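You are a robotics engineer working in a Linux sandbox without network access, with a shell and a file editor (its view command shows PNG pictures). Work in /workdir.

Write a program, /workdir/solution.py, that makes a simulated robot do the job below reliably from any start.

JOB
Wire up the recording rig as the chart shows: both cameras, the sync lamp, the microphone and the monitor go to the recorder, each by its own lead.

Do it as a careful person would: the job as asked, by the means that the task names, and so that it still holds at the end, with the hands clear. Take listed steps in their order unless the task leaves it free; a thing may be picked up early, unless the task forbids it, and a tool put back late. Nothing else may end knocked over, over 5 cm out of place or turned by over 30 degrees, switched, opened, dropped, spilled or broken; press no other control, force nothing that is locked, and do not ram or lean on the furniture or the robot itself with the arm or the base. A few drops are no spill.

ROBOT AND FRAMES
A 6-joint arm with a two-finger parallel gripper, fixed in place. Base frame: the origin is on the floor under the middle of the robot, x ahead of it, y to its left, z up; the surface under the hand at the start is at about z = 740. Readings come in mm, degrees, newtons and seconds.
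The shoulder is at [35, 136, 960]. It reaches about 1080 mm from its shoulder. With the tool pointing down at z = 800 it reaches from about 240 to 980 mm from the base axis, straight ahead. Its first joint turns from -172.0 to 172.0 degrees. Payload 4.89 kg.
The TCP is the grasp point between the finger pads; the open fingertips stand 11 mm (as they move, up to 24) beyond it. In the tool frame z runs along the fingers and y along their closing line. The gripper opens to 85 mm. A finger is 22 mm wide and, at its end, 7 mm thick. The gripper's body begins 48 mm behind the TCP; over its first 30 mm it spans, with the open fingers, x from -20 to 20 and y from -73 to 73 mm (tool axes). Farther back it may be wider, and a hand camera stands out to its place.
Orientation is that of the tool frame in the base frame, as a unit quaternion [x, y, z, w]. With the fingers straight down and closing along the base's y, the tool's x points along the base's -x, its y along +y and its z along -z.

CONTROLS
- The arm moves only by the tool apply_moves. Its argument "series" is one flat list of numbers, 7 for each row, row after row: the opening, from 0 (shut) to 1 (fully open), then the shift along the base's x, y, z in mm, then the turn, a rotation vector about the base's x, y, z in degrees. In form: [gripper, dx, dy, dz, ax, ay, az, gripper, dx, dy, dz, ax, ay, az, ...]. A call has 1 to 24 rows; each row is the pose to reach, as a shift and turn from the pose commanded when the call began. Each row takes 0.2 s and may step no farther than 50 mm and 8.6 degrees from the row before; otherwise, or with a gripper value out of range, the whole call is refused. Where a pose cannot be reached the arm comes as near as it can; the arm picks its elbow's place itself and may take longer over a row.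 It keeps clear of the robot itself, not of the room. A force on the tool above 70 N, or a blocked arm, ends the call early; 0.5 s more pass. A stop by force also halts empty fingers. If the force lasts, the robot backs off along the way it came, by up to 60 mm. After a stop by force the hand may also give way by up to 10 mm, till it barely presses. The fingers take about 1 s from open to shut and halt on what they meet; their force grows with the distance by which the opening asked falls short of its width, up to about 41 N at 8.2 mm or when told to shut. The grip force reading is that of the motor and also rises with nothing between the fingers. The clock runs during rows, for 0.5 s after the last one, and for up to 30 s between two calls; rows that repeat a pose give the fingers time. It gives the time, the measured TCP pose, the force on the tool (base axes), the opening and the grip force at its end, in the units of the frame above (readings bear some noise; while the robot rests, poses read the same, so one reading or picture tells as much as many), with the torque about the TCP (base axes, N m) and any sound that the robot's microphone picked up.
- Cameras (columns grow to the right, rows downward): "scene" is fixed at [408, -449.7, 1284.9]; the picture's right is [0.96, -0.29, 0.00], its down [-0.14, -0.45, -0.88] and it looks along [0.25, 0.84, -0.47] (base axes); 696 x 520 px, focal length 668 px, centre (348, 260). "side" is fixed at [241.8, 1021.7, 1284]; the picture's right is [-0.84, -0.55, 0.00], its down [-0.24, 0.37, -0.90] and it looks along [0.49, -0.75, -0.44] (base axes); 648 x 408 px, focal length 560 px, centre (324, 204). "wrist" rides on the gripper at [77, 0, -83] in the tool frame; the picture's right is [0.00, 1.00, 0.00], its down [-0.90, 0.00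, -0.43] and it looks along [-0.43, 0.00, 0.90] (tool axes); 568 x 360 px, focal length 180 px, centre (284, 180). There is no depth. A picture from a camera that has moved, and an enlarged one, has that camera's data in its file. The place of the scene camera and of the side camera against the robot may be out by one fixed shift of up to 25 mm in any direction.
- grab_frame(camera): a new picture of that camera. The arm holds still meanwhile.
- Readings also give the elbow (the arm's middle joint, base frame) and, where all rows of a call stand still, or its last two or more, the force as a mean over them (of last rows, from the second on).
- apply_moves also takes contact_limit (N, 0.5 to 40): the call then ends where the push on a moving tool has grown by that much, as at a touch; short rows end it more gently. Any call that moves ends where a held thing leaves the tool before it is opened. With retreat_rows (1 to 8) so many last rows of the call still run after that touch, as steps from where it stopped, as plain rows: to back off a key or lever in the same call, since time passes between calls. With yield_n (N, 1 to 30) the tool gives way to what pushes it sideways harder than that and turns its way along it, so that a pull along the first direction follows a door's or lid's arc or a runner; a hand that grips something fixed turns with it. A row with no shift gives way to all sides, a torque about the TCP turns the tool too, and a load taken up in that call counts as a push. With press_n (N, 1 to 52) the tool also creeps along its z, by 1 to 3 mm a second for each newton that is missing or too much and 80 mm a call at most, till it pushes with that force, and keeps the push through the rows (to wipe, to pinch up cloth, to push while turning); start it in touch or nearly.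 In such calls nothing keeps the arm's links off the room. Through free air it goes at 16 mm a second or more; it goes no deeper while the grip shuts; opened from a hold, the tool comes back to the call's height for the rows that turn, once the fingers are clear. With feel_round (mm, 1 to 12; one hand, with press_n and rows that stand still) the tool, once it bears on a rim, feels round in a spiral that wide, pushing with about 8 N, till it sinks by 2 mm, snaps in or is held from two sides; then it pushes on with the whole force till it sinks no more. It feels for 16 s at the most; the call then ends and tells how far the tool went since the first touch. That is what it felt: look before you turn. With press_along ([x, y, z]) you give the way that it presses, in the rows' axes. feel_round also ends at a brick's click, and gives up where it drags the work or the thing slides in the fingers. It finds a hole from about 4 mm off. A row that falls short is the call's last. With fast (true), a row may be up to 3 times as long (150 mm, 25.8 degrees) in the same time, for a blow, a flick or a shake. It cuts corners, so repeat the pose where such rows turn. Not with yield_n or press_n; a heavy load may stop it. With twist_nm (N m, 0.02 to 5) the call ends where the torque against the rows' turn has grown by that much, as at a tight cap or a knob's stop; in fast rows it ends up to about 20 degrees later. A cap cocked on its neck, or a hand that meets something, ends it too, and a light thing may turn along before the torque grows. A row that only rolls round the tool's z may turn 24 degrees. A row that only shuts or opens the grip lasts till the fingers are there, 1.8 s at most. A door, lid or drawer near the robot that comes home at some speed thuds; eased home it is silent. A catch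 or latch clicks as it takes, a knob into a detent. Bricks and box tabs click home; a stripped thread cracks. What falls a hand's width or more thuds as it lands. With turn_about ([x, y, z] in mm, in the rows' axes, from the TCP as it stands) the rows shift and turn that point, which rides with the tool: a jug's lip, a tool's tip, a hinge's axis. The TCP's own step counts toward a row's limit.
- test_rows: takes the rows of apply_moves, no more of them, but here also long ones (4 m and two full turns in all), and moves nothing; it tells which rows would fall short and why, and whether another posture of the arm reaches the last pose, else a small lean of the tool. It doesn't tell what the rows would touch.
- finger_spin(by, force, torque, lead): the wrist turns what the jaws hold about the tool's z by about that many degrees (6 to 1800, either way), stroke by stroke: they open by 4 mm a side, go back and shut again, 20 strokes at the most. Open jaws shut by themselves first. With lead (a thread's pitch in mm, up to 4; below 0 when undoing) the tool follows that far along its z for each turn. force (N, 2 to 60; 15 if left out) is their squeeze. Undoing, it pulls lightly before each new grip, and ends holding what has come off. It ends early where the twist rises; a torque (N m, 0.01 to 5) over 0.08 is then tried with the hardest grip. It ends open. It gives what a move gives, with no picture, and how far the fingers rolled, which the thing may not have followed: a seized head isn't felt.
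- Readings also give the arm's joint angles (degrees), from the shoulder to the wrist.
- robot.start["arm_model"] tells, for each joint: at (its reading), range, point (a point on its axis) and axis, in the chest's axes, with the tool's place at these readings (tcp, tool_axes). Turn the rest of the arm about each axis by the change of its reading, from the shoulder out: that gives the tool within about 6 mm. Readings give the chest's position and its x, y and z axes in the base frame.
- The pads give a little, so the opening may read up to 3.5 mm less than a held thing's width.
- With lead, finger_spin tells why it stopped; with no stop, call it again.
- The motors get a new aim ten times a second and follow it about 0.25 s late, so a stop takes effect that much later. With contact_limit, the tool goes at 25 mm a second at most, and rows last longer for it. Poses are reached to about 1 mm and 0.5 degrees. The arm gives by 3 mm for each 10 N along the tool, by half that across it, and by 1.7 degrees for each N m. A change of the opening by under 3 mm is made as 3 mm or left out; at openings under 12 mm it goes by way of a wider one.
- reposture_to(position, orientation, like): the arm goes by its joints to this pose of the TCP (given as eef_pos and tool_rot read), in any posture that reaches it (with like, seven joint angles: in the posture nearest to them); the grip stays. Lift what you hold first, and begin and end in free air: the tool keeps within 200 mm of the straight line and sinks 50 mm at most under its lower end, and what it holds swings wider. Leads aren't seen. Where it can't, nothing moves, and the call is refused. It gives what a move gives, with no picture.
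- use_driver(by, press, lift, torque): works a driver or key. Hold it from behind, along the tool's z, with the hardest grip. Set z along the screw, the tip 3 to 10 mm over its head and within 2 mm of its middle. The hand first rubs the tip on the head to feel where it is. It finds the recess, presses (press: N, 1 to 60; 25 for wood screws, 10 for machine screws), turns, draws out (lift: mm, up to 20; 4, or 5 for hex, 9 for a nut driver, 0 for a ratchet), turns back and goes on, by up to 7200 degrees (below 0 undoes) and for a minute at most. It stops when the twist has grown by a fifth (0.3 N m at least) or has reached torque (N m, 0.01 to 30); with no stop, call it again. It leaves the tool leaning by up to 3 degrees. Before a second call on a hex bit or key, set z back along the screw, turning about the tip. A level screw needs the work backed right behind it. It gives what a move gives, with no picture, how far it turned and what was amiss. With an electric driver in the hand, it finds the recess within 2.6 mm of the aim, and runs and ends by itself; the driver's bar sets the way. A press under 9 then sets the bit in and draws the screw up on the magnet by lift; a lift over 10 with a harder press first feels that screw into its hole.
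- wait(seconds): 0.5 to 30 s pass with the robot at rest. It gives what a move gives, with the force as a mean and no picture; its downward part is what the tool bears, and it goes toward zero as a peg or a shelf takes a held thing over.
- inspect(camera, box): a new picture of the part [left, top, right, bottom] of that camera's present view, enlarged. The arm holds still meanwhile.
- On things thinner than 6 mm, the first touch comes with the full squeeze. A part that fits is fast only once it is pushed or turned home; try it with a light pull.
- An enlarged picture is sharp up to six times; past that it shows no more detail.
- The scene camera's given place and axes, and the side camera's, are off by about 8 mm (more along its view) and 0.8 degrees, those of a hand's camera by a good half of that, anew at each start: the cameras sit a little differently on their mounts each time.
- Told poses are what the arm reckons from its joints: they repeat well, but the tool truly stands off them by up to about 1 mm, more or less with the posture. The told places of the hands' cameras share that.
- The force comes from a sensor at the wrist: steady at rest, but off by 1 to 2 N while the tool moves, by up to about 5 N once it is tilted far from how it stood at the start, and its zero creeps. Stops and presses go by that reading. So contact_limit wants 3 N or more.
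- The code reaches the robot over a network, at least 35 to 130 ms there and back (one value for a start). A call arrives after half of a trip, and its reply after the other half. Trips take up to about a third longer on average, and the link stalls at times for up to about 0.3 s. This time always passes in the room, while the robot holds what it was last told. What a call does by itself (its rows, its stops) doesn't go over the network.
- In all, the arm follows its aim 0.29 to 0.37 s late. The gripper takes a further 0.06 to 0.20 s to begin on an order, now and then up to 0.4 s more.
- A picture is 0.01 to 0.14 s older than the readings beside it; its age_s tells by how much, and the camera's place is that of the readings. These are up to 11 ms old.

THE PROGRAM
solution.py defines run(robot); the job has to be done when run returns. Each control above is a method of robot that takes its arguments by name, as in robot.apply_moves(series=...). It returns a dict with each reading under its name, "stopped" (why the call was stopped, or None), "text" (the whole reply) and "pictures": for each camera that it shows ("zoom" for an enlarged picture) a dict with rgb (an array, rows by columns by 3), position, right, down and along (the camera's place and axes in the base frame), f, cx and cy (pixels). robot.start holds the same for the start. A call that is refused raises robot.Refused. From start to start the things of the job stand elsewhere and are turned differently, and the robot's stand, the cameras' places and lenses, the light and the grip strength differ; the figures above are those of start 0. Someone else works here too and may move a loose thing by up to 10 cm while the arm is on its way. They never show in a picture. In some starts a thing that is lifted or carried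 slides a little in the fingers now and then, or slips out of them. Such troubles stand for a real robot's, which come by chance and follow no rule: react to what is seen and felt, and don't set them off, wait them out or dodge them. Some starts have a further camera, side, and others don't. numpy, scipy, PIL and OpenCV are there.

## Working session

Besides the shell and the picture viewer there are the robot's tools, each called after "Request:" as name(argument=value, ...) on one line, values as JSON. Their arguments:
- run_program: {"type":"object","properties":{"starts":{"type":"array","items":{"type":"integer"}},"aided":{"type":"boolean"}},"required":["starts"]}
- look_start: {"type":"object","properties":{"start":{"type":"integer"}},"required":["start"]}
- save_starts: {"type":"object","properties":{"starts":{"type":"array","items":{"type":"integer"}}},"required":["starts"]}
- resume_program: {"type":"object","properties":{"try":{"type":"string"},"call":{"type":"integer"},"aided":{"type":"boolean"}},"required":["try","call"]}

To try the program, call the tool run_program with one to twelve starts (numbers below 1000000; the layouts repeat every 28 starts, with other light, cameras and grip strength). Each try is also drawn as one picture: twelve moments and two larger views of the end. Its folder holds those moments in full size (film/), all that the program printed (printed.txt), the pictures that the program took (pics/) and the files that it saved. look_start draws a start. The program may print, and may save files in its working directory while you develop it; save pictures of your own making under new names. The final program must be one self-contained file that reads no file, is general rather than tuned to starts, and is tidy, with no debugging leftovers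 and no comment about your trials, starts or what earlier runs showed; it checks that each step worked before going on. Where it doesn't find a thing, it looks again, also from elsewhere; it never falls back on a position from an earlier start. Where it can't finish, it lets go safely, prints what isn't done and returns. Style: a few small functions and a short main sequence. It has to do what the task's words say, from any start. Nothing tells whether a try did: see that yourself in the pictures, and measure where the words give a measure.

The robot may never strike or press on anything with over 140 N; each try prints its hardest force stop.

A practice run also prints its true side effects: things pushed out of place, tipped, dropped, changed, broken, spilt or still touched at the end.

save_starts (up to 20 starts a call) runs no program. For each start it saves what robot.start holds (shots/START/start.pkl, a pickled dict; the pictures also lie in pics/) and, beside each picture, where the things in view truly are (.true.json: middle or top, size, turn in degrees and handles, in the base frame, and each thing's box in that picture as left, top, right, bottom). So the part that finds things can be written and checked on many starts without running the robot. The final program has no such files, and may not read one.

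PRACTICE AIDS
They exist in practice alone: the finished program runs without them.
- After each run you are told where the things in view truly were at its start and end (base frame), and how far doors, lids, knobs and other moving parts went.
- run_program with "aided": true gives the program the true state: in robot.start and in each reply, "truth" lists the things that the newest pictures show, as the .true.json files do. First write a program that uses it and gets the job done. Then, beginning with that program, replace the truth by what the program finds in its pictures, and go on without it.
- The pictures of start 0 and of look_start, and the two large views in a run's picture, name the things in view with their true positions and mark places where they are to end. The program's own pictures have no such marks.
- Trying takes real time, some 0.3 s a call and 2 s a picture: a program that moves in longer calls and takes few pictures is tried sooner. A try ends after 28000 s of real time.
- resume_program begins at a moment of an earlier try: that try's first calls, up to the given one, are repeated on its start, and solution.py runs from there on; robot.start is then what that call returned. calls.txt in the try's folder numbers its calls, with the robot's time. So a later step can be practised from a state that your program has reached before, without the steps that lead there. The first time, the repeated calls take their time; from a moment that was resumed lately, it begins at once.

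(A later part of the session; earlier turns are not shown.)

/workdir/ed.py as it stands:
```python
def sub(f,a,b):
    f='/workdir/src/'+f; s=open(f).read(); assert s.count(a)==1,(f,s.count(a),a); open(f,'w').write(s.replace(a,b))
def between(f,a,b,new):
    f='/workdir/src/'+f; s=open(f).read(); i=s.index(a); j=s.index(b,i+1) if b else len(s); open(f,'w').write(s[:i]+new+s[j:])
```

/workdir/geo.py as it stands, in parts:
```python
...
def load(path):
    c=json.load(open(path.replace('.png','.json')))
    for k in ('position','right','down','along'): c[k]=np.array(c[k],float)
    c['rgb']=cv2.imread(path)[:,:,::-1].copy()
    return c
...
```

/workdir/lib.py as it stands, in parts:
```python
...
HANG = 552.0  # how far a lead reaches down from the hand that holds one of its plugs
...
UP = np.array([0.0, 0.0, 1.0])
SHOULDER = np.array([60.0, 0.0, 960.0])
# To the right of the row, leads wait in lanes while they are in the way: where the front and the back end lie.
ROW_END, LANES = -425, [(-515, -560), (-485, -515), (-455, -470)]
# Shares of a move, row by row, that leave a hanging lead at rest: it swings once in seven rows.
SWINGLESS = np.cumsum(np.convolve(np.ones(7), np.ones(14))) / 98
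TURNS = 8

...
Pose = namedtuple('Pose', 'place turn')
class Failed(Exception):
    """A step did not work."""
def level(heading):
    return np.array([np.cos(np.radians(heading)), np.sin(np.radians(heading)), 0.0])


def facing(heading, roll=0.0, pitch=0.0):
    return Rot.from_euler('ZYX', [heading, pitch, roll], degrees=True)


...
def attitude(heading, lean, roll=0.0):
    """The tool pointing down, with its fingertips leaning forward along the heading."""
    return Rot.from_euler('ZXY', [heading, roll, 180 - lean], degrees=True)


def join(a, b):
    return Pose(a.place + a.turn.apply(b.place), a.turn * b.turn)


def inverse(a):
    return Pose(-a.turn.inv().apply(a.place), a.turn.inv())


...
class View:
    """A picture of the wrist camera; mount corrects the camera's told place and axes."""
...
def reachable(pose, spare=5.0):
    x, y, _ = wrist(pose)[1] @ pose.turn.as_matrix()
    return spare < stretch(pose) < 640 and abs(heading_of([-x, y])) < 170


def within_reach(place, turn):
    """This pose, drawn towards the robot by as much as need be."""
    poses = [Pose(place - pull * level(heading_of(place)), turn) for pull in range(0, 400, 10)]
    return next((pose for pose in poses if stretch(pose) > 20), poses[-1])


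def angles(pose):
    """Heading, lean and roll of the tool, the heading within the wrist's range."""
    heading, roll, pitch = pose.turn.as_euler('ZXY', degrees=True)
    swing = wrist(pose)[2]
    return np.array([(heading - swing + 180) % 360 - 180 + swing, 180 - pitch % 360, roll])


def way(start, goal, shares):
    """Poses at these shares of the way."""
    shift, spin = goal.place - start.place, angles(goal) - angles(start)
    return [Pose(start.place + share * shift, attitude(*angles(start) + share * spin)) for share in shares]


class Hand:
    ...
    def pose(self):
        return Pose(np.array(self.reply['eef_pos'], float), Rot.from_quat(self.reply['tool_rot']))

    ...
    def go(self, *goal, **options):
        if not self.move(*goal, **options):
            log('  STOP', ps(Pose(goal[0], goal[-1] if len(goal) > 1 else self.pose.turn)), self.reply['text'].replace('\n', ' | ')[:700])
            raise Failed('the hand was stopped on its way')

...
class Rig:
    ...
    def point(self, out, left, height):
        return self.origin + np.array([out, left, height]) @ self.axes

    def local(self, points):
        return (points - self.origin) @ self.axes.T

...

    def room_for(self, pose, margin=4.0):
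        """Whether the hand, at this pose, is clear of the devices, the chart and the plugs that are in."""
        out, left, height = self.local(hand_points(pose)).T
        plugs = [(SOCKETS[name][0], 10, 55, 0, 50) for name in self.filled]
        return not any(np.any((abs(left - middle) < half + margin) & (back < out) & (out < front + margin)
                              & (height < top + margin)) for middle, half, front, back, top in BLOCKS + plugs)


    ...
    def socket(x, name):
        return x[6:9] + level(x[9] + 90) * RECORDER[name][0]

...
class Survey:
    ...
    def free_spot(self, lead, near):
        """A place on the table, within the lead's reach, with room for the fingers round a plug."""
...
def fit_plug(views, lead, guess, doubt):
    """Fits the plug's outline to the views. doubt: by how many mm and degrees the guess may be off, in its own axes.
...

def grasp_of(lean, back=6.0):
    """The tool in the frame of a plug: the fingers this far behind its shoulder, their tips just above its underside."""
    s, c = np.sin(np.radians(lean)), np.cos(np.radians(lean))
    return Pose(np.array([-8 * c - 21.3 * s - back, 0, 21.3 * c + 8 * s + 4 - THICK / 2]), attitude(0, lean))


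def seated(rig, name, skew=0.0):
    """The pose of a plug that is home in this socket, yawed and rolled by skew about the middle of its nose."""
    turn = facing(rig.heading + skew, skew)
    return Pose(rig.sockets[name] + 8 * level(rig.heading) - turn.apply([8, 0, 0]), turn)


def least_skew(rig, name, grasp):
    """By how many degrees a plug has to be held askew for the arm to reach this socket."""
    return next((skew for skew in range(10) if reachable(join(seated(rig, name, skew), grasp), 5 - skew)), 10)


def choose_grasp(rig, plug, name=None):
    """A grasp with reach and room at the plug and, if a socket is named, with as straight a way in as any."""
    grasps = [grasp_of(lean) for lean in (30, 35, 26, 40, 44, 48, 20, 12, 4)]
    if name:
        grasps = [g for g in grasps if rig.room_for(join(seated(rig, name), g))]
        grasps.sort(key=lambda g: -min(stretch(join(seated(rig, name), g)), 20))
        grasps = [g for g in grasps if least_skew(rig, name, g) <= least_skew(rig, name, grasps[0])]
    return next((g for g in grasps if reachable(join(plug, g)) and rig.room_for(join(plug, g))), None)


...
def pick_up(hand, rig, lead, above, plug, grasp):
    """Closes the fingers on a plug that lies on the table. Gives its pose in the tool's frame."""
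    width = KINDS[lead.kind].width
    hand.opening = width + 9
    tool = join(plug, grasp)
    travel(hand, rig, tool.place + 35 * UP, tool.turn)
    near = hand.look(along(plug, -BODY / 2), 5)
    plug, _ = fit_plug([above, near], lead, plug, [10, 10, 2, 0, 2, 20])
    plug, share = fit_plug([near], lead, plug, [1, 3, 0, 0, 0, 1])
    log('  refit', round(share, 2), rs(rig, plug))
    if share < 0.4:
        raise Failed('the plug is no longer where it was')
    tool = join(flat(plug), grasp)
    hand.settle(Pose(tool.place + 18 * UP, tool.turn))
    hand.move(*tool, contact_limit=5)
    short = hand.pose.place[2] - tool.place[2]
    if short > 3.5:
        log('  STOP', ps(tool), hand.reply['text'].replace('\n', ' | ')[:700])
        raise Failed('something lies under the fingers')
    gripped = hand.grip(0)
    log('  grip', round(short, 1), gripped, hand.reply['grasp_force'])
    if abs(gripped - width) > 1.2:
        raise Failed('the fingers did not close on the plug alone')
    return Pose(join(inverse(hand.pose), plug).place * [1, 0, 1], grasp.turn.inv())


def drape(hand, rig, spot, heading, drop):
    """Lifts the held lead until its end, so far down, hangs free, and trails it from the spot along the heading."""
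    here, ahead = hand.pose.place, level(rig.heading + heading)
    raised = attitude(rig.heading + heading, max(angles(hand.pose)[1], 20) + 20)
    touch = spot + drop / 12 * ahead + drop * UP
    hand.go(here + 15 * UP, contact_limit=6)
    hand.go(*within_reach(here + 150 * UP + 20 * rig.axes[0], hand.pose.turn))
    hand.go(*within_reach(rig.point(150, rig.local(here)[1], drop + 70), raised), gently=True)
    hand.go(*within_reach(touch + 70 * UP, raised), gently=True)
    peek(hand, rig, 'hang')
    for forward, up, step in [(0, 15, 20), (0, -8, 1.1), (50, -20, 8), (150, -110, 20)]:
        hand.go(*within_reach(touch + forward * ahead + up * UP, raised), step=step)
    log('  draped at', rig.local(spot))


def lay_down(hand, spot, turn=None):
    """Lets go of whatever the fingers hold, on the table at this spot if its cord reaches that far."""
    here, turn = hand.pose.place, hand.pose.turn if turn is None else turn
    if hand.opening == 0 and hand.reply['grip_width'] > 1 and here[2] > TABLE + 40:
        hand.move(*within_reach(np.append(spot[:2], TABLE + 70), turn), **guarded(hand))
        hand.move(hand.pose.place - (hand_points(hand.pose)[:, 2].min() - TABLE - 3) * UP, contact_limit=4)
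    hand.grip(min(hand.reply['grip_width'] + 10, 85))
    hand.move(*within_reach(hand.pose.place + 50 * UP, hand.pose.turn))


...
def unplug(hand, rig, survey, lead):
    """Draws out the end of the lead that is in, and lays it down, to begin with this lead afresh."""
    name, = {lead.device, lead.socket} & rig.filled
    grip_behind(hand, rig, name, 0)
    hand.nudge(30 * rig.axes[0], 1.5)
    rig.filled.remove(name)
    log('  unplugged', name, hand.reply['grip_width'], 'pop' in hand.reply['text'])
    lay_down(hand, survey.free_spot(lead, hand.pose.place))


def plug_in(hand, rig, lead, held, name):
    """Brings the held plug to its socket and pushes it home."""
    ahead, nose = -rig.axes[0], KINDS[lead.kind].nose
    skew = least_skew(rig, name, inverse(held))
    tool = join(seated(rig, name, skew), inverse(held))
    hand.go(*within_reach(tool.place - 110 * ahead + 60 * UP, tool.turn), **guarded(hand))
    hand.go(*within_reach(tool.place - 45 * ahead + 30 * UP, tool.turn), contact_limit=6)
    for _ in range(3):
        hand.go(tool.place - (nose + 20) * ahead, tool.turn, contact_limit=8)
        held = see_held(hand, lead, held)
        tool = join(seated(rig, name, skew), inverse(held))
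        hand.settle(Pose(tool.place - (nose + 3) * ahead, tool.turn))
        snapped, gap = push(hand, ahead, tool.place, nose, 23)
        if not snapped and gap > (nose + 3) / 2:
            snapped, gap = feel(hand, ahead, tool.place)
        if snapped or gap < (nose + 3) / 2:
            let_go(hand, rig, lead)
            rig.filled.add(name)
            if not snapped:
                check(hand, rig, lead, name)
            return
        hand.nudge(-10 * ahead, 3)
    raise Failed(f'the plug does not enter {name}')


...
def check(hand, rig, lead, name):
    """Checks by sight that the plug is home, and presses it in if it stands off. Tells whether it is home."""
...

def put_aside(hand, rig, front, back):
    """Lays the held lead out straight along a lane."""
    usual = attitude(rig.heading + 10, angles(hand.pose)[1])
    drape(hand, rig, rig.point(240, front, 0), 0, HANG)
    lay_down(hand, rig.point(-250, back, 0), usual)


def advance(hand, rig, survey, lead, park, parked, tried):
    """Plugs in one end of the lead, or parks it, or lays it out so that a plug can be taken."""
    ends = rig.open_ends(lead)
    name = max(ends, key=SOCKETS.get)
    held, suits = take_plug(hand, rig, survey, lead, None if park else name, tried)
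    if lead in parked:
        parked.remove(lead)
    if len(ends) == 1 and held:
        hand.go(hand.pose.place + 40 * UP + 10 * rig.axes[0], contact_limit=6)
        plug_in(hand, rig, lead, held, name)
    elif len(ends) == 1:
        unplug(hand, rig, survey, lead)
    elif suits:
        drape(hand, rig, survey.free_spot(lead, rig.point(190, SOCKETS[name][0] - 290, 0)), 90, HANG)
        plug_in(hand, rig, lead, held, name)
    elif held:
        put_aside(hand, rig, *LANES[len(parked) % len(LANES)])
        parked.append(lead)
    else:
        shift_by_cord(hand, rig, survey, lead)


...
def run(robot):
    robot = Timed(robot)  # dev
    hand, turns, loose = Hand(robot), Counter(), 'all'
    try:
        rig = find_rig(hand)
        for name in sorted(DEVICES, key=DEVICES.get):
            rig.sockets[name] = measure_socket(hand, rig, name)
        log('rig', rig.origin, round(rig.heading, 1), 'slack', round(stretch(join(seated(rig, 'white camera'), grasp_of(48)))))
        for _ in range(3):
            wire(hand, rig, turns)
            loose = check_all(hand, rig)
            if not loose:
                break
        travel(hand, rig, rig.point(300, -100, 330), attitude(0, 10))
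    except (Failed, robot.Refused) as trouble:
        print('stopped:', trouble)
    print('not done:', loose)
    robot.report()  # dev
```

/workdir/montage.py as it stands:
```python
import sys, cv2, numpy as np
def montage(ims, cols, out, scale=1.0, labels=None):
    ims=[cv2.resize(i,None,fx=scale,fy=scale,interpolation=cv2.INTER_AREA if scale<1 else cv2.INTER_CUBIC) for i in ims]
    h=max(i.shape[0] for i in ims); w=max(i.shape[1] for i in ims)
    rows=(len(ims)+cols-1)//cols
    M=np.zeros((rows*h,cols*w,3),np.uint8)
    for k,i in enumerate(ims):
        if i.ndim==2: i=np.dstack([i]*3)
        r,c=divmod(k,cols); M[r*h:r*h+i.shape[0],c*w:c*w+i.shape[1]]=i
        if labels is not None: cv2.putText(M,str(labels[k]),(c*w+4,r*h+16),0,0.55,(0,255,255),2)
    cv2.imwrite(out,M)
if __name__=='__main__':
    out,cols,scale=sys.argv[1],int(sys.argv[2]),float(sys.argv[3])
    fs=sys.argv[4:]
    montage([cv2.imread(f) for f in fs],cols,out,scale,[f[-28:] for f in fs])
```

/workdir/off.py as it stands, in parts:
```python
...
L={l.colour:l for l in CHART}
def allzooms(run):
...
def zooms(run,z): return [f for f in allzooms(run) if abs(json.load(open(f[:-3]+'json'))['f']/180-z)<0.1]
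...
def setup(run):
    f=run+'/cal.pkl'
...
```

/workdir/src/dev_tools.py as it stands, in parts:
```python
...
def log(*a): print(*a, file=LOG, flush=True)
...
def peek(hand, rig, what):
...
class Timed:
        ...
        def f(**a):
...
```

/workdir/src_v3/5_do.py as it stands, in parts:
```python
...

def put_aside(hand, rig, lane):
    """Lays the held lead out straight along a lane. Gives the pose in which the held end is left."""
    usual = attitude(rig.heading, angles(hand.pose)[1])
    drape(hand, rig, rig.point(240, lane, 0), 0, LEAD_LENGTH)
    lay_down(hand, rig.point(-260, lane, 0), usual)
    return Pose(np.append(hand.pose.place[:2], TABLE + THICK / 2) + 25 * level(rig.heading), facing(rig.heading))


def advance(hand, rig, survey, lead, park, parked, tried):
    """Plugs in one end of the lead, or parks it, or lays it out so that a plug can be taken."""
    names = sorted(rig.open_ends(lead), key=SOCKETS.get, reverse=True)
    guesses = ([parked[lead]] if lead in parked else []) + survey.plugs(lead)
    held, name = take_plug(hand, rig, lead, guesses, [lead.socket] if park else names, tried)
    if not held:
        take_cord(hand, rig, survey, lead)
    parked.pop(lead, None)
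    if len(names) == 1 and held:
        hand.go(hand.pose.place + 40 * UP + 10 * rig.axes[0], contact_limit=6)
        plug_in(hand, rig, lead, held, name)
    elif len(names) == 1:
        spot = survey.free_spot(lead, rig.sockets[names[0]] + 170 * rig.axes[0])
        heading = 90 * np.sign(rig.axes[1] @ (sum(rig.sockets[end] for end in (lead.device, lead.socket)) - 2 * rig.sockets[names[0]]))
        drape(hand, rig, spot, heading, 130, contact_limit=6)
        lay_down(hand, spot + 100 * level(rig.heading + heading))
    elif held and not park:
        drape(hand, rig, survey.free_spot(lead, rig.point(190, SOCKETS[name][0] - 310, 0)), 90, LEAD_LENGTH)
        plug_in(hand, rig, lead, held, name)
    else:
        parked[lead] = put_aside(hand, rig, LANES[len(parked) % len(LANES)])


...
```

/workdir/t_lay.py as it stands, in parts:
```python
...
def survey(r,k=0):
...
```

View /workdir/v/a.png

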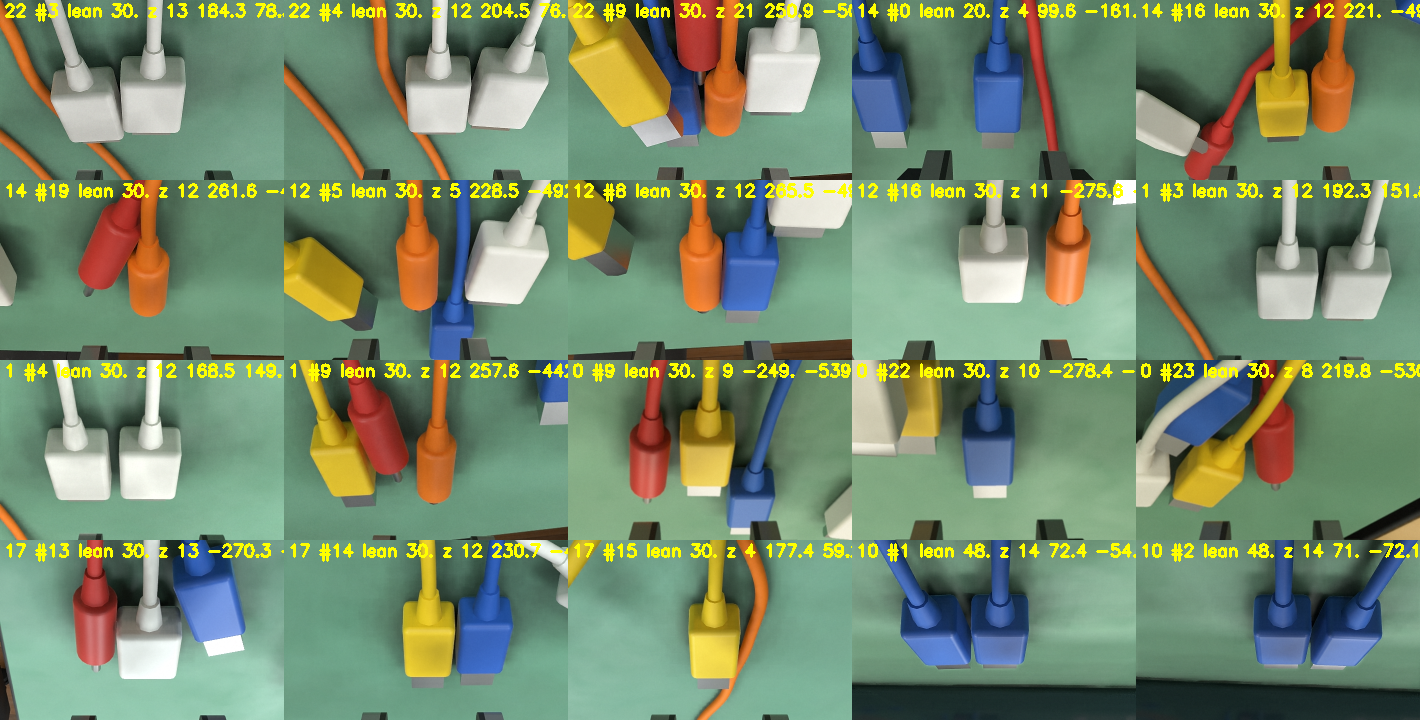

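```bash
cd /workdir && for s in 22 14 12 1 0 17; do python3 lg.py 017_start$s | grep -o "hang [-0-9 ]*| draped at \[240 [-0-9]*" | head -9 | awk '{printf "(%s,%s,%s) ", $2,$3,$4}'; echo; done; grep -h "STOP" runs/017_start18/log.txt | grep -v "changed by" | cut -c1-90,330-700 | head -4; python3 - <<'EOF'
import cv2
from montage import montage
fs=[f'runs/017_start{s}/map{k:02d}.png' for s in (22,14,12,1,0,17) for k in (1,2,3)]
montage([cv2.imread(f)[:,900:] for f in fs],9,'v/a.png',0.46,[f[14:].replace('/map','#')[:-4] for f in fs])
EOF
```

```text
(13,29,-531) (-15,35,-523) (20,94,-516) (37,86,-520) (41,7,-525) (74,1,-524) (11,-7,-525) (75,-1,-521) (33,-8,-526) 
(47,-20,-508) (41,-4,-532) (39,7,-526) (-12,0,-526) (-38,52,-520) (30,-13,-512) (25,13,-514) (105,10,-515) (44,-2,-527) 
(84,-26,-529) (-39,12,-533) (42,76,-522) (42,44,-525) (22,52,-523) (79,-7,-521) (33,17,-520) (79,2,-518) (100,-10,-519) 
(25,18,-534) (155,-23,-509) (-27,-71,-520) (44,0,-530) (9,13,-525) (63,-7,-527) (47,5,-527) (49,0,-528) (46,6,-528) 
(42,14,-529) (138,-32,-510) (39,46,-522) (60,39,-526) (27,-1,-531) (12,-16,-528) (21,-16,-526) (32,-10,-527) (33,-10,-527) 
(-17,52,-528) (44,-62,-528) (31,-3,-534) (38,69,-518) (-25,-22,-518) (27,7,-522) (28,7,-511) (27,49,-513) (19,-23,-511) 
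  STOP [607.2 628.1 914.4] [-136.3   47.8 -179.9] t: 755.6 | eef_pos: [607.7, 628.0, 914.8 [281.0, 184.9, 1272.0] | joints allow a turn about the tool's z of: [170.0, -170.0] | chest position: [0.0, 0.1, 960.0] | chest axes: [[1.0, 0.0, 0.0], [0.0, 1.0, 0.0], [0.0, 0.0, 1.0]] | stopped in row 6: the held thing left the tool; the commanded pose is now the measured one
  STOP [513.  754.5 914.4] [174.6   0.2 179.8] t: 944.6 | eef_pos: [548.7, 759.9, 868.6] | a turn about the tool's z of: [120.0, -230.0] | chest position: [0.5, 0.4, 960.0] | chest axes: [[1.0, 0.0, -0.0006], [0.0, 1.0, -0.0004], [0.0006, 0.0004, 1.0]] | stops so far: 1, the hardest at 80 N | stopped in row 5: the force on the tool passed its limit at 80 N (the readings are from after the stop); the commanded pose is now the measured one
  STOP [662.5 803.5 800.5] [172.9  33.7 173.3] t: 2242.5 | eef_pos: [659.0, 803.8, 801.9] , approached as far as the arm can: row 1 (row 1: joint 3 at its end (1 is at the shoulder); short by 5.0 mm and 1.0 degrees) | joints allow a turn about the tool's z of: [120.0, -220.0] | chest position: [-0.2, 0.1, 960.0] | chest axes: [[1.0, 0.0, 0.0002], [0.0, 1.0, 0.0], [-0.0002, 0.0, 1.0]] | stops so far: 1, the hardest at 80 N
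  STOP [671.  799.4 806.7] [-177.3    5.8  171.5] t: 2922.8 | eef_pos: [655.8, 799.1, 803.ach, approached as far as the arm can: row 3 (row 3: joint 3 at its end (1 is at the shoulder); short by 8.0 mm and 6.0 degrees) | joints allow a turn about the tool's z of: [130.0, -210.0] | chest position: [0.0, 0.1, 960.2] | chest axes: [[1.0, 0.0, 0.0], [0.0, 1.0, 0.0], [0.0, 0.0, 1.0]] | stops so far: 1, the hardest at 80 N
```

View /workdir/v/a.png

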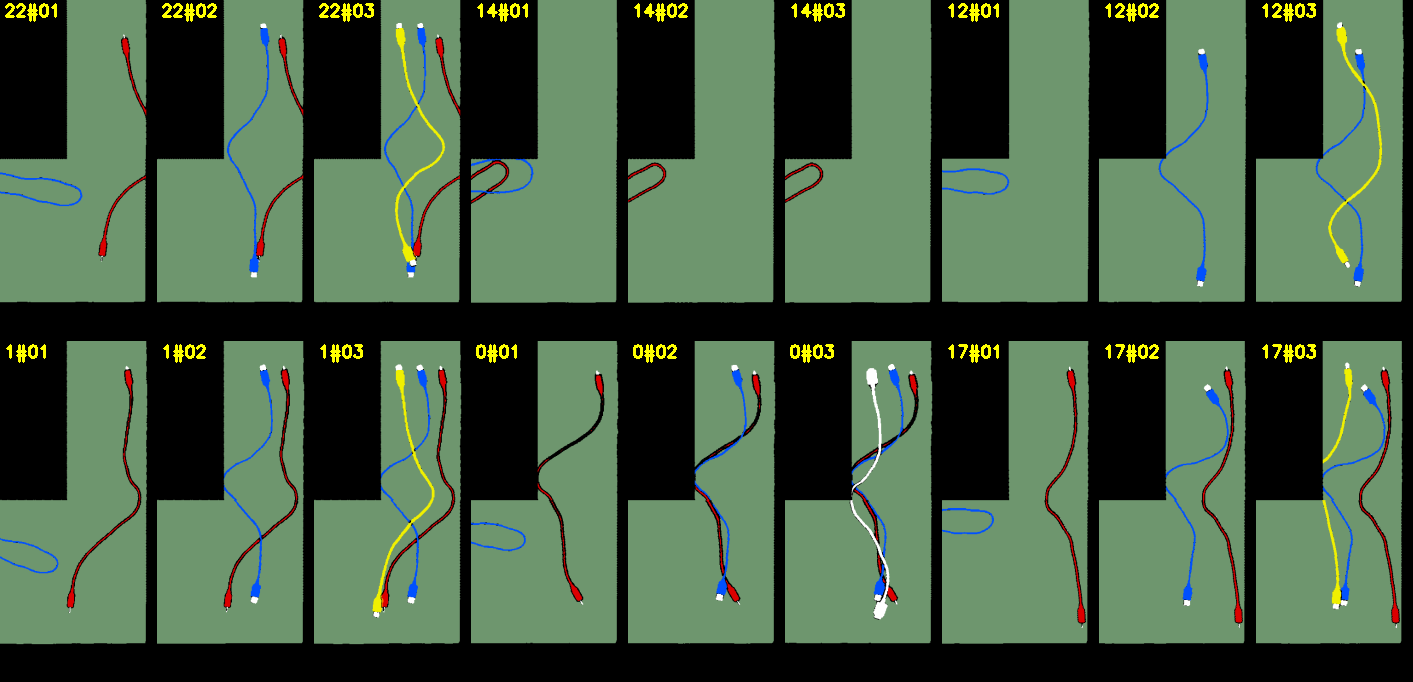

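```bash
cd /workdir && for s in 22 14 12 1 0 17; do echo "== $s"; python3 lg.py 017_start$s | grep -B2 -A3 -m1 "blue lead is not\|yellow lead is not" | cut -c1-150;  python3 lg.py 017_start$s | grep -B1 -A3 "STOP.*left the tool" | cut -c1-170; done 2>/dev/null | head -70; python3 - <<'EOF'
from off import *
import re
ims=[];labs=[]
for s in (22,14,12,1,0,17):
    run=f'runs/017_start{s}'
    Z=zooms(run,5); k=-1; n=0
    lines=open(run+'/log.txt').read().split('\n')
    for i,l in enumerate(lines):
        if l.startswith('  refit'):
            k+=1
            if 'no longer' in lines[i+1]:
                ims.append(cv2.imread(Z[k])); labs.append(f'{s} #{k} look {lines[i-1].split()[1]} refit {l.split()[1]}')
montage(ims[:10],5,'v/a.png',0.5,labs)
EOF
```

```text
== 22
== 14
== 12
== 1
 look 0.48 [-280.4 -511.3 6.5] [10 0 0]
 look 0.23 [113.8 -476.9 6.5] [3 0 0]
 FAILED the yellow lead is not to be got at None [137.3 -481.2 233.7]
 free [yellow] {}
yellow ['black camera', 'CAM 2'] t 1282.0 map23
 look 0.43 [-280.5 -511.2 6.5] [10 0 0]
 look 0.79 [229.2 157.2 6.5] [142 0 0] | refit 0.69 [229.3 157 6.8] [142 0 0] | grip 0.1 20.1 27.5
 STOP [419.7 462.2 916.7] [-38.6 30 179.9] t: 415.6 | eef_po  eef_pos: [419.8, 462.0, 916.8]   force: [0.5, 0.3, 0.7]   stopped in row 6: the held thing left the tool; th
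 FAILED the hand was stopped on its way G [230.6 142 176.8]
 free [white] {o/w: 7, w/o: 46}
white ['monitor', 'SCREEN'] t 432.4 map07
 look 0.81 [267.4 171.2 6.5] [128 0 0] | refit 0.7 [267.4 171.1 6.7] [128 0 0] | grip 3.0 20.1 28.1
 STOP [378.6 472.6 919.8] [-52 30 -179.6] t: 457.5 | eef_pos  eef_pos: [378.7, 471.6, 919.8]   force: [0.3, 0.5, 0.9]   stopped in row 5: the held thing left the tool; th
 FAILED the hand was stopped on its way G [271.7 151.6 179.8]
 free [white] {o/w: 6, w/o: 18}
white ['monitor', 'SCREEN'] t 474.0 map08
--
 look 0.79 [-273 -465.5 6.5] [7 0 0] | refit 0.68 [-272.9 -465.7 6.6] [7 0 0] | grip 0.4 16.0 27.7
 STOP [881 -148.4 917.2] [-172.9 26.1 179.8] t: 1124.9 | eef  eef_pos: [880.3, -148.5, 917.5]   force: [0.7, -1.2, 0.1]   stopped in row 5: the held thing left the tool; 
 FAILED the hand was stopped on its way G [-229.9 -468.5 177.5]
 free [yellow] {}
yellow ['black camera', 'CAM 2'] t 1138.3 map20
== 0
blue ['white camera', 'CAM 1'] t 1918.7 map27
 look 0.53 [214 -495.4 6.5] [180 0 0]
 FAILED the blue lead is not to be got at None [211.6 -499 233.8]
 free [blue] {}
blue ['white camera', 'CAM 1'] t 1941.4 map28
 look 0.52 [213.8 -495.1 6.5] [180 0 0]
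== 17
blue ['white camera', 'CAM 1'] t 1991.7 map29
 look 0.29 [-136.2 -570.4 6.5] [5 0 0]
 FAILED the blue lead is not to be got at None [-111.4 -568 234]
 free [blue] {}
blue ['white camera', 'CAM 1'] t 2015.1 map30
 FAILED the blue lead is not to be got at None [168.3 258.3 310.3]
```

View /workdir/v/a.png

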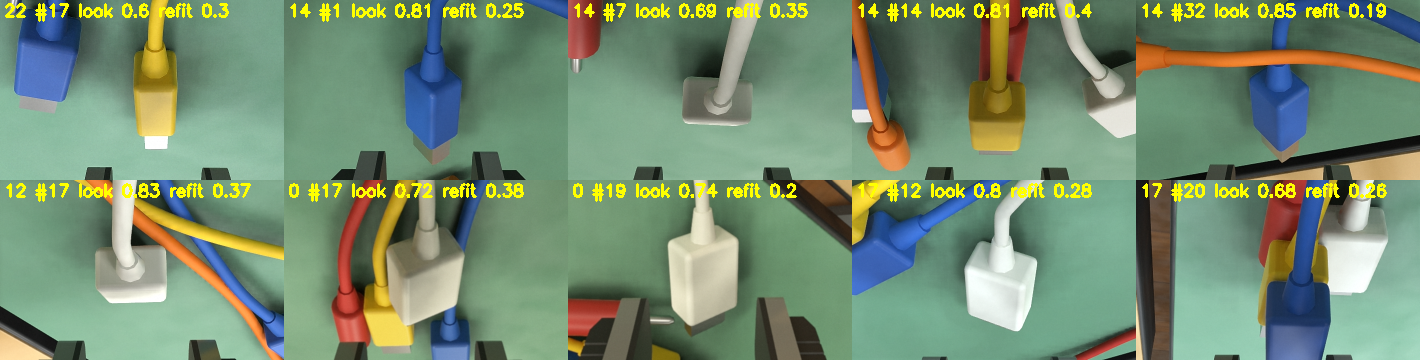

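```bash
cd /workdir && python3 - <<'EOF'
from ed import *
sub('1_head.py','''# To the right of the row, leads wait in lanes while they are in the way: where the front and the back end lie.
ROW_END, LANES = -425, [(-515, -560), (-485, -515), (-455, -470)]
''','''# Beyond the right end of the row, leads wait in lanes while they are in the way.
ROW_END, LANES = -425, (-500, -540, -462)
''')
sub('1_head.py','TURNS = 8','TURNS = 12')
sub('3_rig.py','margin=4.0','margin=2.5')
between('5_do.py','def seated(','def choose_grasp(','''def seated(rig, name, skew=0.0):
    """The pose of a plug that is home in this socket, turned by skew about the tip of its nose."""
    turn = facing(rig.heading + skew)
    return Pose(rig.sockets[name] + 11 * level(rig.heading) - turn.apply([11, 0, 0]), turn)


def least_skew(rig, name, grasp):
    """By how many degrees a plug has to be held askew for the arm to reach this socket."""
    return next((skew for skew in range(11) if reachable(join(seated(rig, name, skew), grasp), 5 - skew / 2)), 11)


''')
sub('5_do.py',"    grasps = [grasp_of(lean) for lean in (30, 35, 26, 40, 44, 48, 20, 12, 4)]\n","    grasps = [grasp_of(lean, back) for lean, back in GRASPS]\n")
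sub('1_head.py',"TURNS = 12","# Grasps of a plug, the most usual first: the tool's lean, and how far behind the plug's shoulder the fingers begin.\nGRASPS = [(30, 6), (35, 6), (26, 6), (40, 6), (44, 6), (48, 6), (48, 11), (20, 6), (12, 6), (4, 6)]\nTURNS = 12")
sub('5_do.py',"def grasp_of(lean, back=6.0):","def grasp_of(lean, back):")
sub('5_do.py',"grasp_of(48))","grasp_of(48, 6))")
between('5_do.py','def drape(','def lay_down(','''def drape(hand, rig, spot, heading, drop):
    """Lifts the held lead until its end, so far down, hangs free, and trails it from the spot along the heading.

    The end leaves the table and meets it again slowly, so that it does not swing."""
    here, ahead = hand.pose.place, level(rig.heading + heading)
    raised = attitude(rig.heading + heading, max(angles(hand.pose)[1], 20) + 20)
    top = within_reach(rig.point(170, rig.local(here)[1], drop + 60), raised).place
    hand.go(here + 15 * UP, contact_limit=6)
    hand.go(*within_reach(here + 100 * UP + 20 * rig.axes[0], hand.pose.turn), contact_limit=8)
    hand.go(top - min(135, drop / 2) * UP, raised, contact_limit=12)
    hand.go(top - 50 * UP, step=2.5, contact_limit=8)
    peek(hand, rig, 'hang')
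    touch = spot + drop / 12 * ahead + drop * UP
    for place in (top, touch + 60 * UP, touch + 12 * UP):
        hand.go(*within_reach(place, raised), gently=True)
    peek(hand, rig, 'hang')
    for forward, up, step in [(0, -8, 1), (50, -20, 8), (150, -110, 20)]:
        hand.go(*within_reach(touch + forward * ahead + up * UP, raised), step=step)
    log('  draped at', rig.local(spot))


''')
between('5_do.py','def put_aside(','def advance(','''def put_aside(hand, rig, lane):
    """Lays the held lead out along a lane, bowed away from the table's edge."""
    usual = attitude(rig.heading + 8, angles(hand.pose)[1])
    drape(hand, rig, rig.point(265, -500, 0), 15, HANG)
    hand.go(*within_reach(rig.point(-60, ROW_END - 20, 290), usual), step=30)
    lay_down(hand, rig.point(-260, lane, 0))


''')
sub('5_do.py',"put_aside(hand, rig, *LANES[len(parked) % len(LANES)])","put_aside(hand, rig, LANES[len(parked) % len(LANES)])")
sub('5_do.py','''def lay_down(hand, spot, turn=None):
    """Lets go of whatever the fingers hold, on the table at this spot if its cord reaches that far."""
    here, turn = hand.pose.place, hand.pose.turn if turn is None else turn
''','''def lay_down(hand, spot):
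    """Lets go of whatever the fingers hold, on the table at this spot if its cord reaches that far."""
    here, turn = hand.pose
''')
sub('5_do.py',"tool.place, nose, 23)","tool.place, nose, 23 if skew < 3 else 16)")
sub('5_do.py',"""            lay_down(hand, survey.free_spot(lead, hand.pose.place))


def check_all""","""            lay_down(hand, survey.free_spot(lead, hand.pose.place))
            for name in (lead.device, lead.socket):
                check(hand, rig, lead, name)


def check_all""")
sub('5_do.py',"[10, 10, 2, 0, 2, 20])","[10, 10, 2, 6, 3, 20])")
sub('5_do.py',"    if share < 0.4:\n        raise Failed('the plug is no longer where it was')","    if share < 0.4 or plug.turn.apply(UP)[2] < 0.8:\n        raise Failed('the plug does not lie where and as it seemed to')")
EOF
sh mk.sh none; cat > t_off.py <<'EOF'
from off import *
import lib
for r in ('016_start22','017_start16','017_start10','017_start1','017_start0','017_start12'):
    m,rig=setup('runs/'+r); print(r,rig.origin,round(rig.heading,1))
    def show(g): return None if g is None else round(angles(Pose(np.array([600.,0,800]),g.turn))[1])
    for lane in LANES:
        t=within_reach(rig.point(-260,lane,70),attitude(rig.heading+8,30)); t=Pose(t.place-44*UP,t.turn)
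        plug=join(t,inverse(grasp_of(30,6)))
        print('  lane',lane,rig.local(plug.place),rig.room_for(t),{n[:7]:(show(g:=choose_grasp(rig,plug,n)), g and least_skew(rig,n,g)) for n in ('white camera','microphone','sync lamp')},
              [show(choose_grasp(rig,Pose(plug.place,facing(h)),'white camera')) for h in (-20,-10,0,20,30)])
    for o,l,h in ((90,42,-86),(63,122,-113),(100,-162,113),(190,-400,-77),(190,90,-80),(190,90,-130),(190,90,-30)):
        plug=Pose(rig.point(o,l,6.5),facing(h)); print('  ',(o,l,h),[show(choose_grasp(rig,plug,n)) for n in (None,'CAM 2','black camera','CAM 1','white camera')],end='')
    print()
    for l in (-500,-300,0,300):
        print('   top',l,[rig.local(within_reach(rig.point(170,l,612),attitude(rig.heading+h,ln)).place).round() for h,ln in ((15,50),(90,50),(90,68))],end='')
    print('\n   mid',rig.local(within_reach(rig.point(-60,-445,290),attitude(8,30)).place))
EOF
python3 t_off.py
```

```text
016_start22 [799.8 320.9 740. ] -0.0
  lane -500 [-273.5 -495.1    6.1] True {'white c': (48, 0), 'microph': (30, 0), 'sync la': (30, 0)} [None, None, None, 48, 48]
  lane -540 [-263.8 -532.7    6.1] True {'white c': (48, 0), 'microph': (30, 0), 'sync la': (30, 0)} [None, None, 48, 48, 48]
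  lane -462 [-283.3 -458.7    6.1] False {'white c': (None, None), 'microph': (26, 0), 'sync la': (26, 0)} [None, None, None, 48, 48]
   (90, 42, -86) [30, 30, 30, 30, 48]   (63, 122, -113) [4, None, None, 4, None]   (100, -162, 113) [20, 20, None, 20, None]   (190, -400, -77) [30, 30, 30, 30, 48]   (190, 90, -80) [30, 30, 30, 30, 48]   (190, 90, -130) [30, 30, 30, 30, None]   (190, 90, -30) [30, 30, 30, 30, 48]
   top -500 [array([ 170., -500.,  612.]), array([ 257., -475.,  612.]), array([ 257., -475.,  612.])]   top -300 [array([ 170., -300.,  612.]), array([ 170., -300.,  612.]), array([ 170., -300.,  612.])]   top 0 [array([170.,  -0., 612.]), array([170.,  -0., 612.]), array([170.,  -0., 612.])]   top 300 [array([170., 300., 612.]), array([170., 300., 612.]), array([170., 300., 612.])]
   mid [ -60. -445.  290.]
017_start16 [649.9 471.7 740. ] 0.0
  lane -500 [-283.3 -496.7    6.1] True {'white c': (48, 10), 'microph': (30, 0), 'sync la': (30, 0)} [None, None, 48, 48, 48]
  lane -540 [-283.3 -536.7    6.1] True {'white c': (48, 10), 'microph': (30, 0), 'sync la': (30, 0)} [None, 48, 48, 48, 48]
  lane -462 [-283.3 -458.7    6.1] True {'white c': (None, None), 'microph': (30, 0), 'sync la': (30, 0)} [None, None, None, 48, 48]
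   (90, 42, -86) [30, 30, 30, 30, 48]   (63, 122, -113) [4, None, None, 4, None]   (100, -162, 113) [20, 20, None, 20, None]   (190, -400, -77) [30, 30, 30, 30, 48]   (190, 90, -80) [30, 30, 30, 30, 48]   (190, 90, -130) [None, None, None, None, None]   (190, 90, -30) [30, 30, 30, 30, 48]
   top -500 [array([ 170., -500.,  612.]), array([ 170., -500.,  612.]), array([ 170., -500.,  612.])]   top -300 [array([ 170., -300.,  612.]), array([ 170., -300.,  612.]), array([ 170., -300.,  612.])]   top 0 [array([170.,  -0., 612.]), array([170.,  -0., 612.]), array([170.,  -0., 612.])]   top 300 [array([196., 258., 612.]), array([170., 300., 612.]), array([170., 300., 612.])]
   mid [ -60. -445.  290.]
017_start10 [700.2 420.  740. ] -0.2
  lane -500 [-283.3 -496.7    6.1] True {'white c': (48, 4), 'microph': (30, 0), 'sync la': (30, 0)} [None, None, 48, 48, 48]
  lane -540 [-283.3 -536.7    6.1] True {'white c': (48, 4), 'microph': (30, 0), 'sync la': (30, 0)} [None, 48, 48, 48, 48]
  lane -462 [-283.3 -458.7    6.1] False {'white c': (None, None), 'microph': (26, 0), 'sync la': (26, 0)} [None, None, None, 48, 48]
   (90, 42, -86) [30, 30, 30, 30, 48]   (63, 122, -113) [4, None, None, 4, None]   (100, -162, 113) [20, 20, None, 20, None]   (190, -400, -77) [30, 30, 30, 30, 48]   (190, 90, -80) [30, 30, 30, 30, 48]   (190, 90, -130) [20, 20, None, 20, None]   (190, 90, -30) [30, 30, 30, 30, 48]
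   top -500 [array([ 170., -500.,  612.]), array([ 170., -500.,  612.]), array([ 170., -500.,  612.])]   top -300 [array([ 170., -300.,  612.]), array([ 170., -300.,  612.]), array([ 170., -300.,  612.])]   top 0 [array([170.,   0., 612.]), array([170.,   0., 612.]), array([170.,   0., 612.])]   top 300 [array([182., 284., 612.]), array([170., 300., 612.]), array([170., 300., 612.])]
   mid [ -60. -445.  290.]
017_start1 [650.4 320.  740. ] 0.0
  lane -500 [-283.3 -496.7    6.1] True {'white c': (30, 0), 'microph': (30, 0), 'sync la': (30, 0)} [None, 26, 26, 30, 30]
  lane -540 [-283.3 -536.7    6.1] True {'white c': (30, 0), 'microph': (30, 0), 'sync la': (30, 0)} [26, 30, 30, 30, 30]
  lane -462 [-283.3 -458.7    6.1] False {'white c': (26, 0), 'microph': (26, 0), 'sync la': (26, 0)} [None, None, None, 30, 30]
   (90, 42, -86) [30, 30, 30, 30, 30]   (63, 122, -113) [4, None, None, 4, None]   (100, -162, 113) [20, 20, None, 20, None]   (190, -400, -77) [30, 30, 30, 30, 30]   (190, 90, -80) [30, 30, 30, 30, 30]   (190, 90, -130) [30, 30, 30, 30, 30]   (190, 90, -30) [30, 30, 30, 30, 30]
   top -500 [array([ 170., -500.,  612.]), array([ 170., -500.,  612.]), array([ 170., -500.,  612.])]   top -300 [array([ 170., -300.,  612.]), array([ 170., -300.,  612.]), array([ 170., -300.,  612.])]   top 0 [array([170.,   0., 612.]), array([170.,   0., 612.]), array([170.,   0., 612.])]   top 300 [array([170., 300., 612.]), array([170., 300., 612.]), array([170., 300., 612.])]
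   mid [ -60. -445.  290.]
017_start0 [798.8 319.1 740. ] -0.0
  lane -500 [-273.5 -495.     6.1] True {'white c': (48, 0), 'microph': (30, 0), 'sync la': (30, 0)} [None, None, None, 48, 48]
  lane -540 [-263.8 -532.6    6.1] True {'white c': (48, 0), 'microph': (30, 0), 'sync la': (30, 0)} [None, None, 48, 48, 48]
  lane -462 [-283.3 -458.7    6.1] False {'white c': (None, None), 'microph': (26, 0), 'sync la': (26, 0)} [None, None, None, 48, 48]
   (90, 42, -86) [30, 30, 30, 30, 48]   (63, 122, -113) [4, None, None, 4, None]   (100, -162, 113) [20, 20, None, 20, None]   (190, -400, -77) [30, 30, 30, 30, 48]   (190, 90, -80) [30, 30, 30, 30, 48]   (190, 90, -130) [30, 30, 30, 30, None]   (190, 90, -30) [30, 30, 30, 30, 48]
   top -500 [array([ 170., -500.,  612.]), array([ 256., -475.,  612.]), array([ 256., -475.,  612.])]   top -300 [array([ 170., -300.,  612.]), array([ 170., -300.,  612.]), array([ 170., -300.,  612.])]   top 0 [array([170.,   0., 612.]), array([170.,   0., 612.]), array([170.,   0., 612.])]   top 300 [array([170., 300., 612.]), array([170., 300., 612.]), array([170., 300., 612.])]
   mid [ -60. -445.  290.]
017_start12 [750.9 320.7 740. ] 0.1
  lane -500 [-283.3 -496.7    6.1] True {'white c': (30, 0), 'microph': (30, 0), 'sync la': (30, 0)} [None, 26, 30, 30, 30]
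  lane -540 [-283.3 -536.7    6.1] True {'white c': (30, 0), 'microph': (30, 0), 'sync la': (30, 0)} [26, 30, 30, 30, 30]
  lane -462 [-283.3 -458.7    6.1] False {'white c': (26, 0), 'microph': (26, 0), 'sync la': (26, 0)} [None, None, None, 30, 30]
   (90, 42, -86) [30, 30, 30, 30, 30]   (63, 122, -113) [4, None, None, 4, None]   (100, -162, 113) [20, 20, None, 20, None]   (190, -400, -77) [30, 30, 30, 30, 30]   (190, 90, -80) [30, 30, 30, 30, 30]   (190, 90, -130) [30, 30, 30, 30, 30]   (190, 90, -30) [30, 30, 30, 30, 30]
   top -500 [array([ 170., -500.,  612.]), array([ 218., -485.,  612.]), array([ 218., -485.,  612.])]   top -300 [array([ 170., -300.,  612.]), array([ 170., -300.,  612.]), array([ 170., -300.,  612.])]   top 0 [array([170.,  -0., 612.]), array([170.,  -0., 612.]), array([170.,  -0., 612.])]   top 300 [array([170., 300., 612.]), array([170., 300., 612.]), array([170., 300., 612.])]
   mid [ -60. -445.  290.]
```

```bash
cd /workdir && cat > t_refit.py <<'EOF'
from off import *
import re
for s in (22,14,17):
    run=f'runs/017_start{s}'; m,rig=setup(run)
    A=allzooms(run); Z=zooms(run,5); k=-1
    lines=open(run+'/log.txt').read().split('\n'); col=None
    for i,l in enumerate(lines):
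        if l.split(' ')[0] in L: col=l.split()[0]
        if l.startswith('  refit'):
            k+=1; bad='no longer' in lines[i+1]
            if not bad and k%8: continue
            n=[float(x) for x in re.findall(r'-?\d+\.?\d*',lines[i-1])]
            plug=Pose(rig.point(*n[1:4]),facing(n[4])); near=View(geo.load(Z[k]),m); above=View(geo.load(A[A.index(Z[k])-1]),m)
            p,_=fit_plug([above,near],L[col],plug,[10,10,2,6,3,20]); p,sh=fit_plug([near],L[col],p,[1,3,0,0,0,1])
            print(s,k,col,'BAD'*bad,'old',l.split()[1],'new',round(sh,2),rig.local(p.place)-rig.local(plug.place),p.turn.as_euler('ZYX',degrees=True).round())
EOF
python3 t_refit.py
```

```text
22 0 red  old 0.72 new 0.72 [-0.6  0.4 -0.6] [81. -2.  0.]
22 8 orange  old 0.72 new 0.72 [ 0.3  0.7 -0.3] [178.  -2.   1.]
22 16 yellow  old 0.71 new 0.7 [0.4 0.3 0.2] [180.   0.  -0.]
22 17 yellow BAD old 0.3 new 0.31 [-0.5 -0.5  2. ] [21. -8. -0.]
22 24 blue  old 0.65 new 0.65 [-1.   0.2 -1.2] [19.  4. -0.]
14 0 blue  old 0.73 new 0.7 [-0.4  0.8 -0.2] [113.  -2.   3.]
14 1 blue BAD old 0.25 new 0.45 [0.7 1.2 2.9] [118.  -2.  25.]
14 7 white BAD old 0.35 new 0.3 [ 5.  -2.2 -0.3] [10. 15. -1.]
14 8 white  old 0.65 new 0.65 [0.4 0.6 0.3] [172.  11.   1.]
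14 14 yellow BAD old 0.4 new 0.39 [ 4.  -0.3 10.4] [ 6. -8.  2.]
14 16 yellow  old 0.61 new 0.62 [0.9 0.8 0.7] [-176.   10.   -1.]
14 24 red  old 0.73 new 0.74 [-0.   0.8  0.3] [163.  -2.  -9.]
14 32 blue BAD old 0.19 new 0.27 [0.2 0.3 2.9] [-107.    8.   -8.]
17 0 red  old 0.67 new 0.64 [-0.7  1.  -0.5] [109.  -3.   0.]
17 8 orange  old 0.76 new 0.77 [-0.6 -0.2 -0.2] [-73.  -3.  -1.]
17 12 white BAD old 0.28 new 0.23 [1.1 0.2 3.6] [-128.    0.   10.]
17 16 yellow  old 0.66 new 0.65 [-0.1  0.1  0.4] [-85.   1.  -0.]
17 20 blue BAD old 0.26 new 0.28 [7.5 0.4 6.5] [ 8. 10.  0.]
17 24 red  old 0.69 new 0.6 [0.7 0.9 0.4] [-169.    3.   -4.]
```

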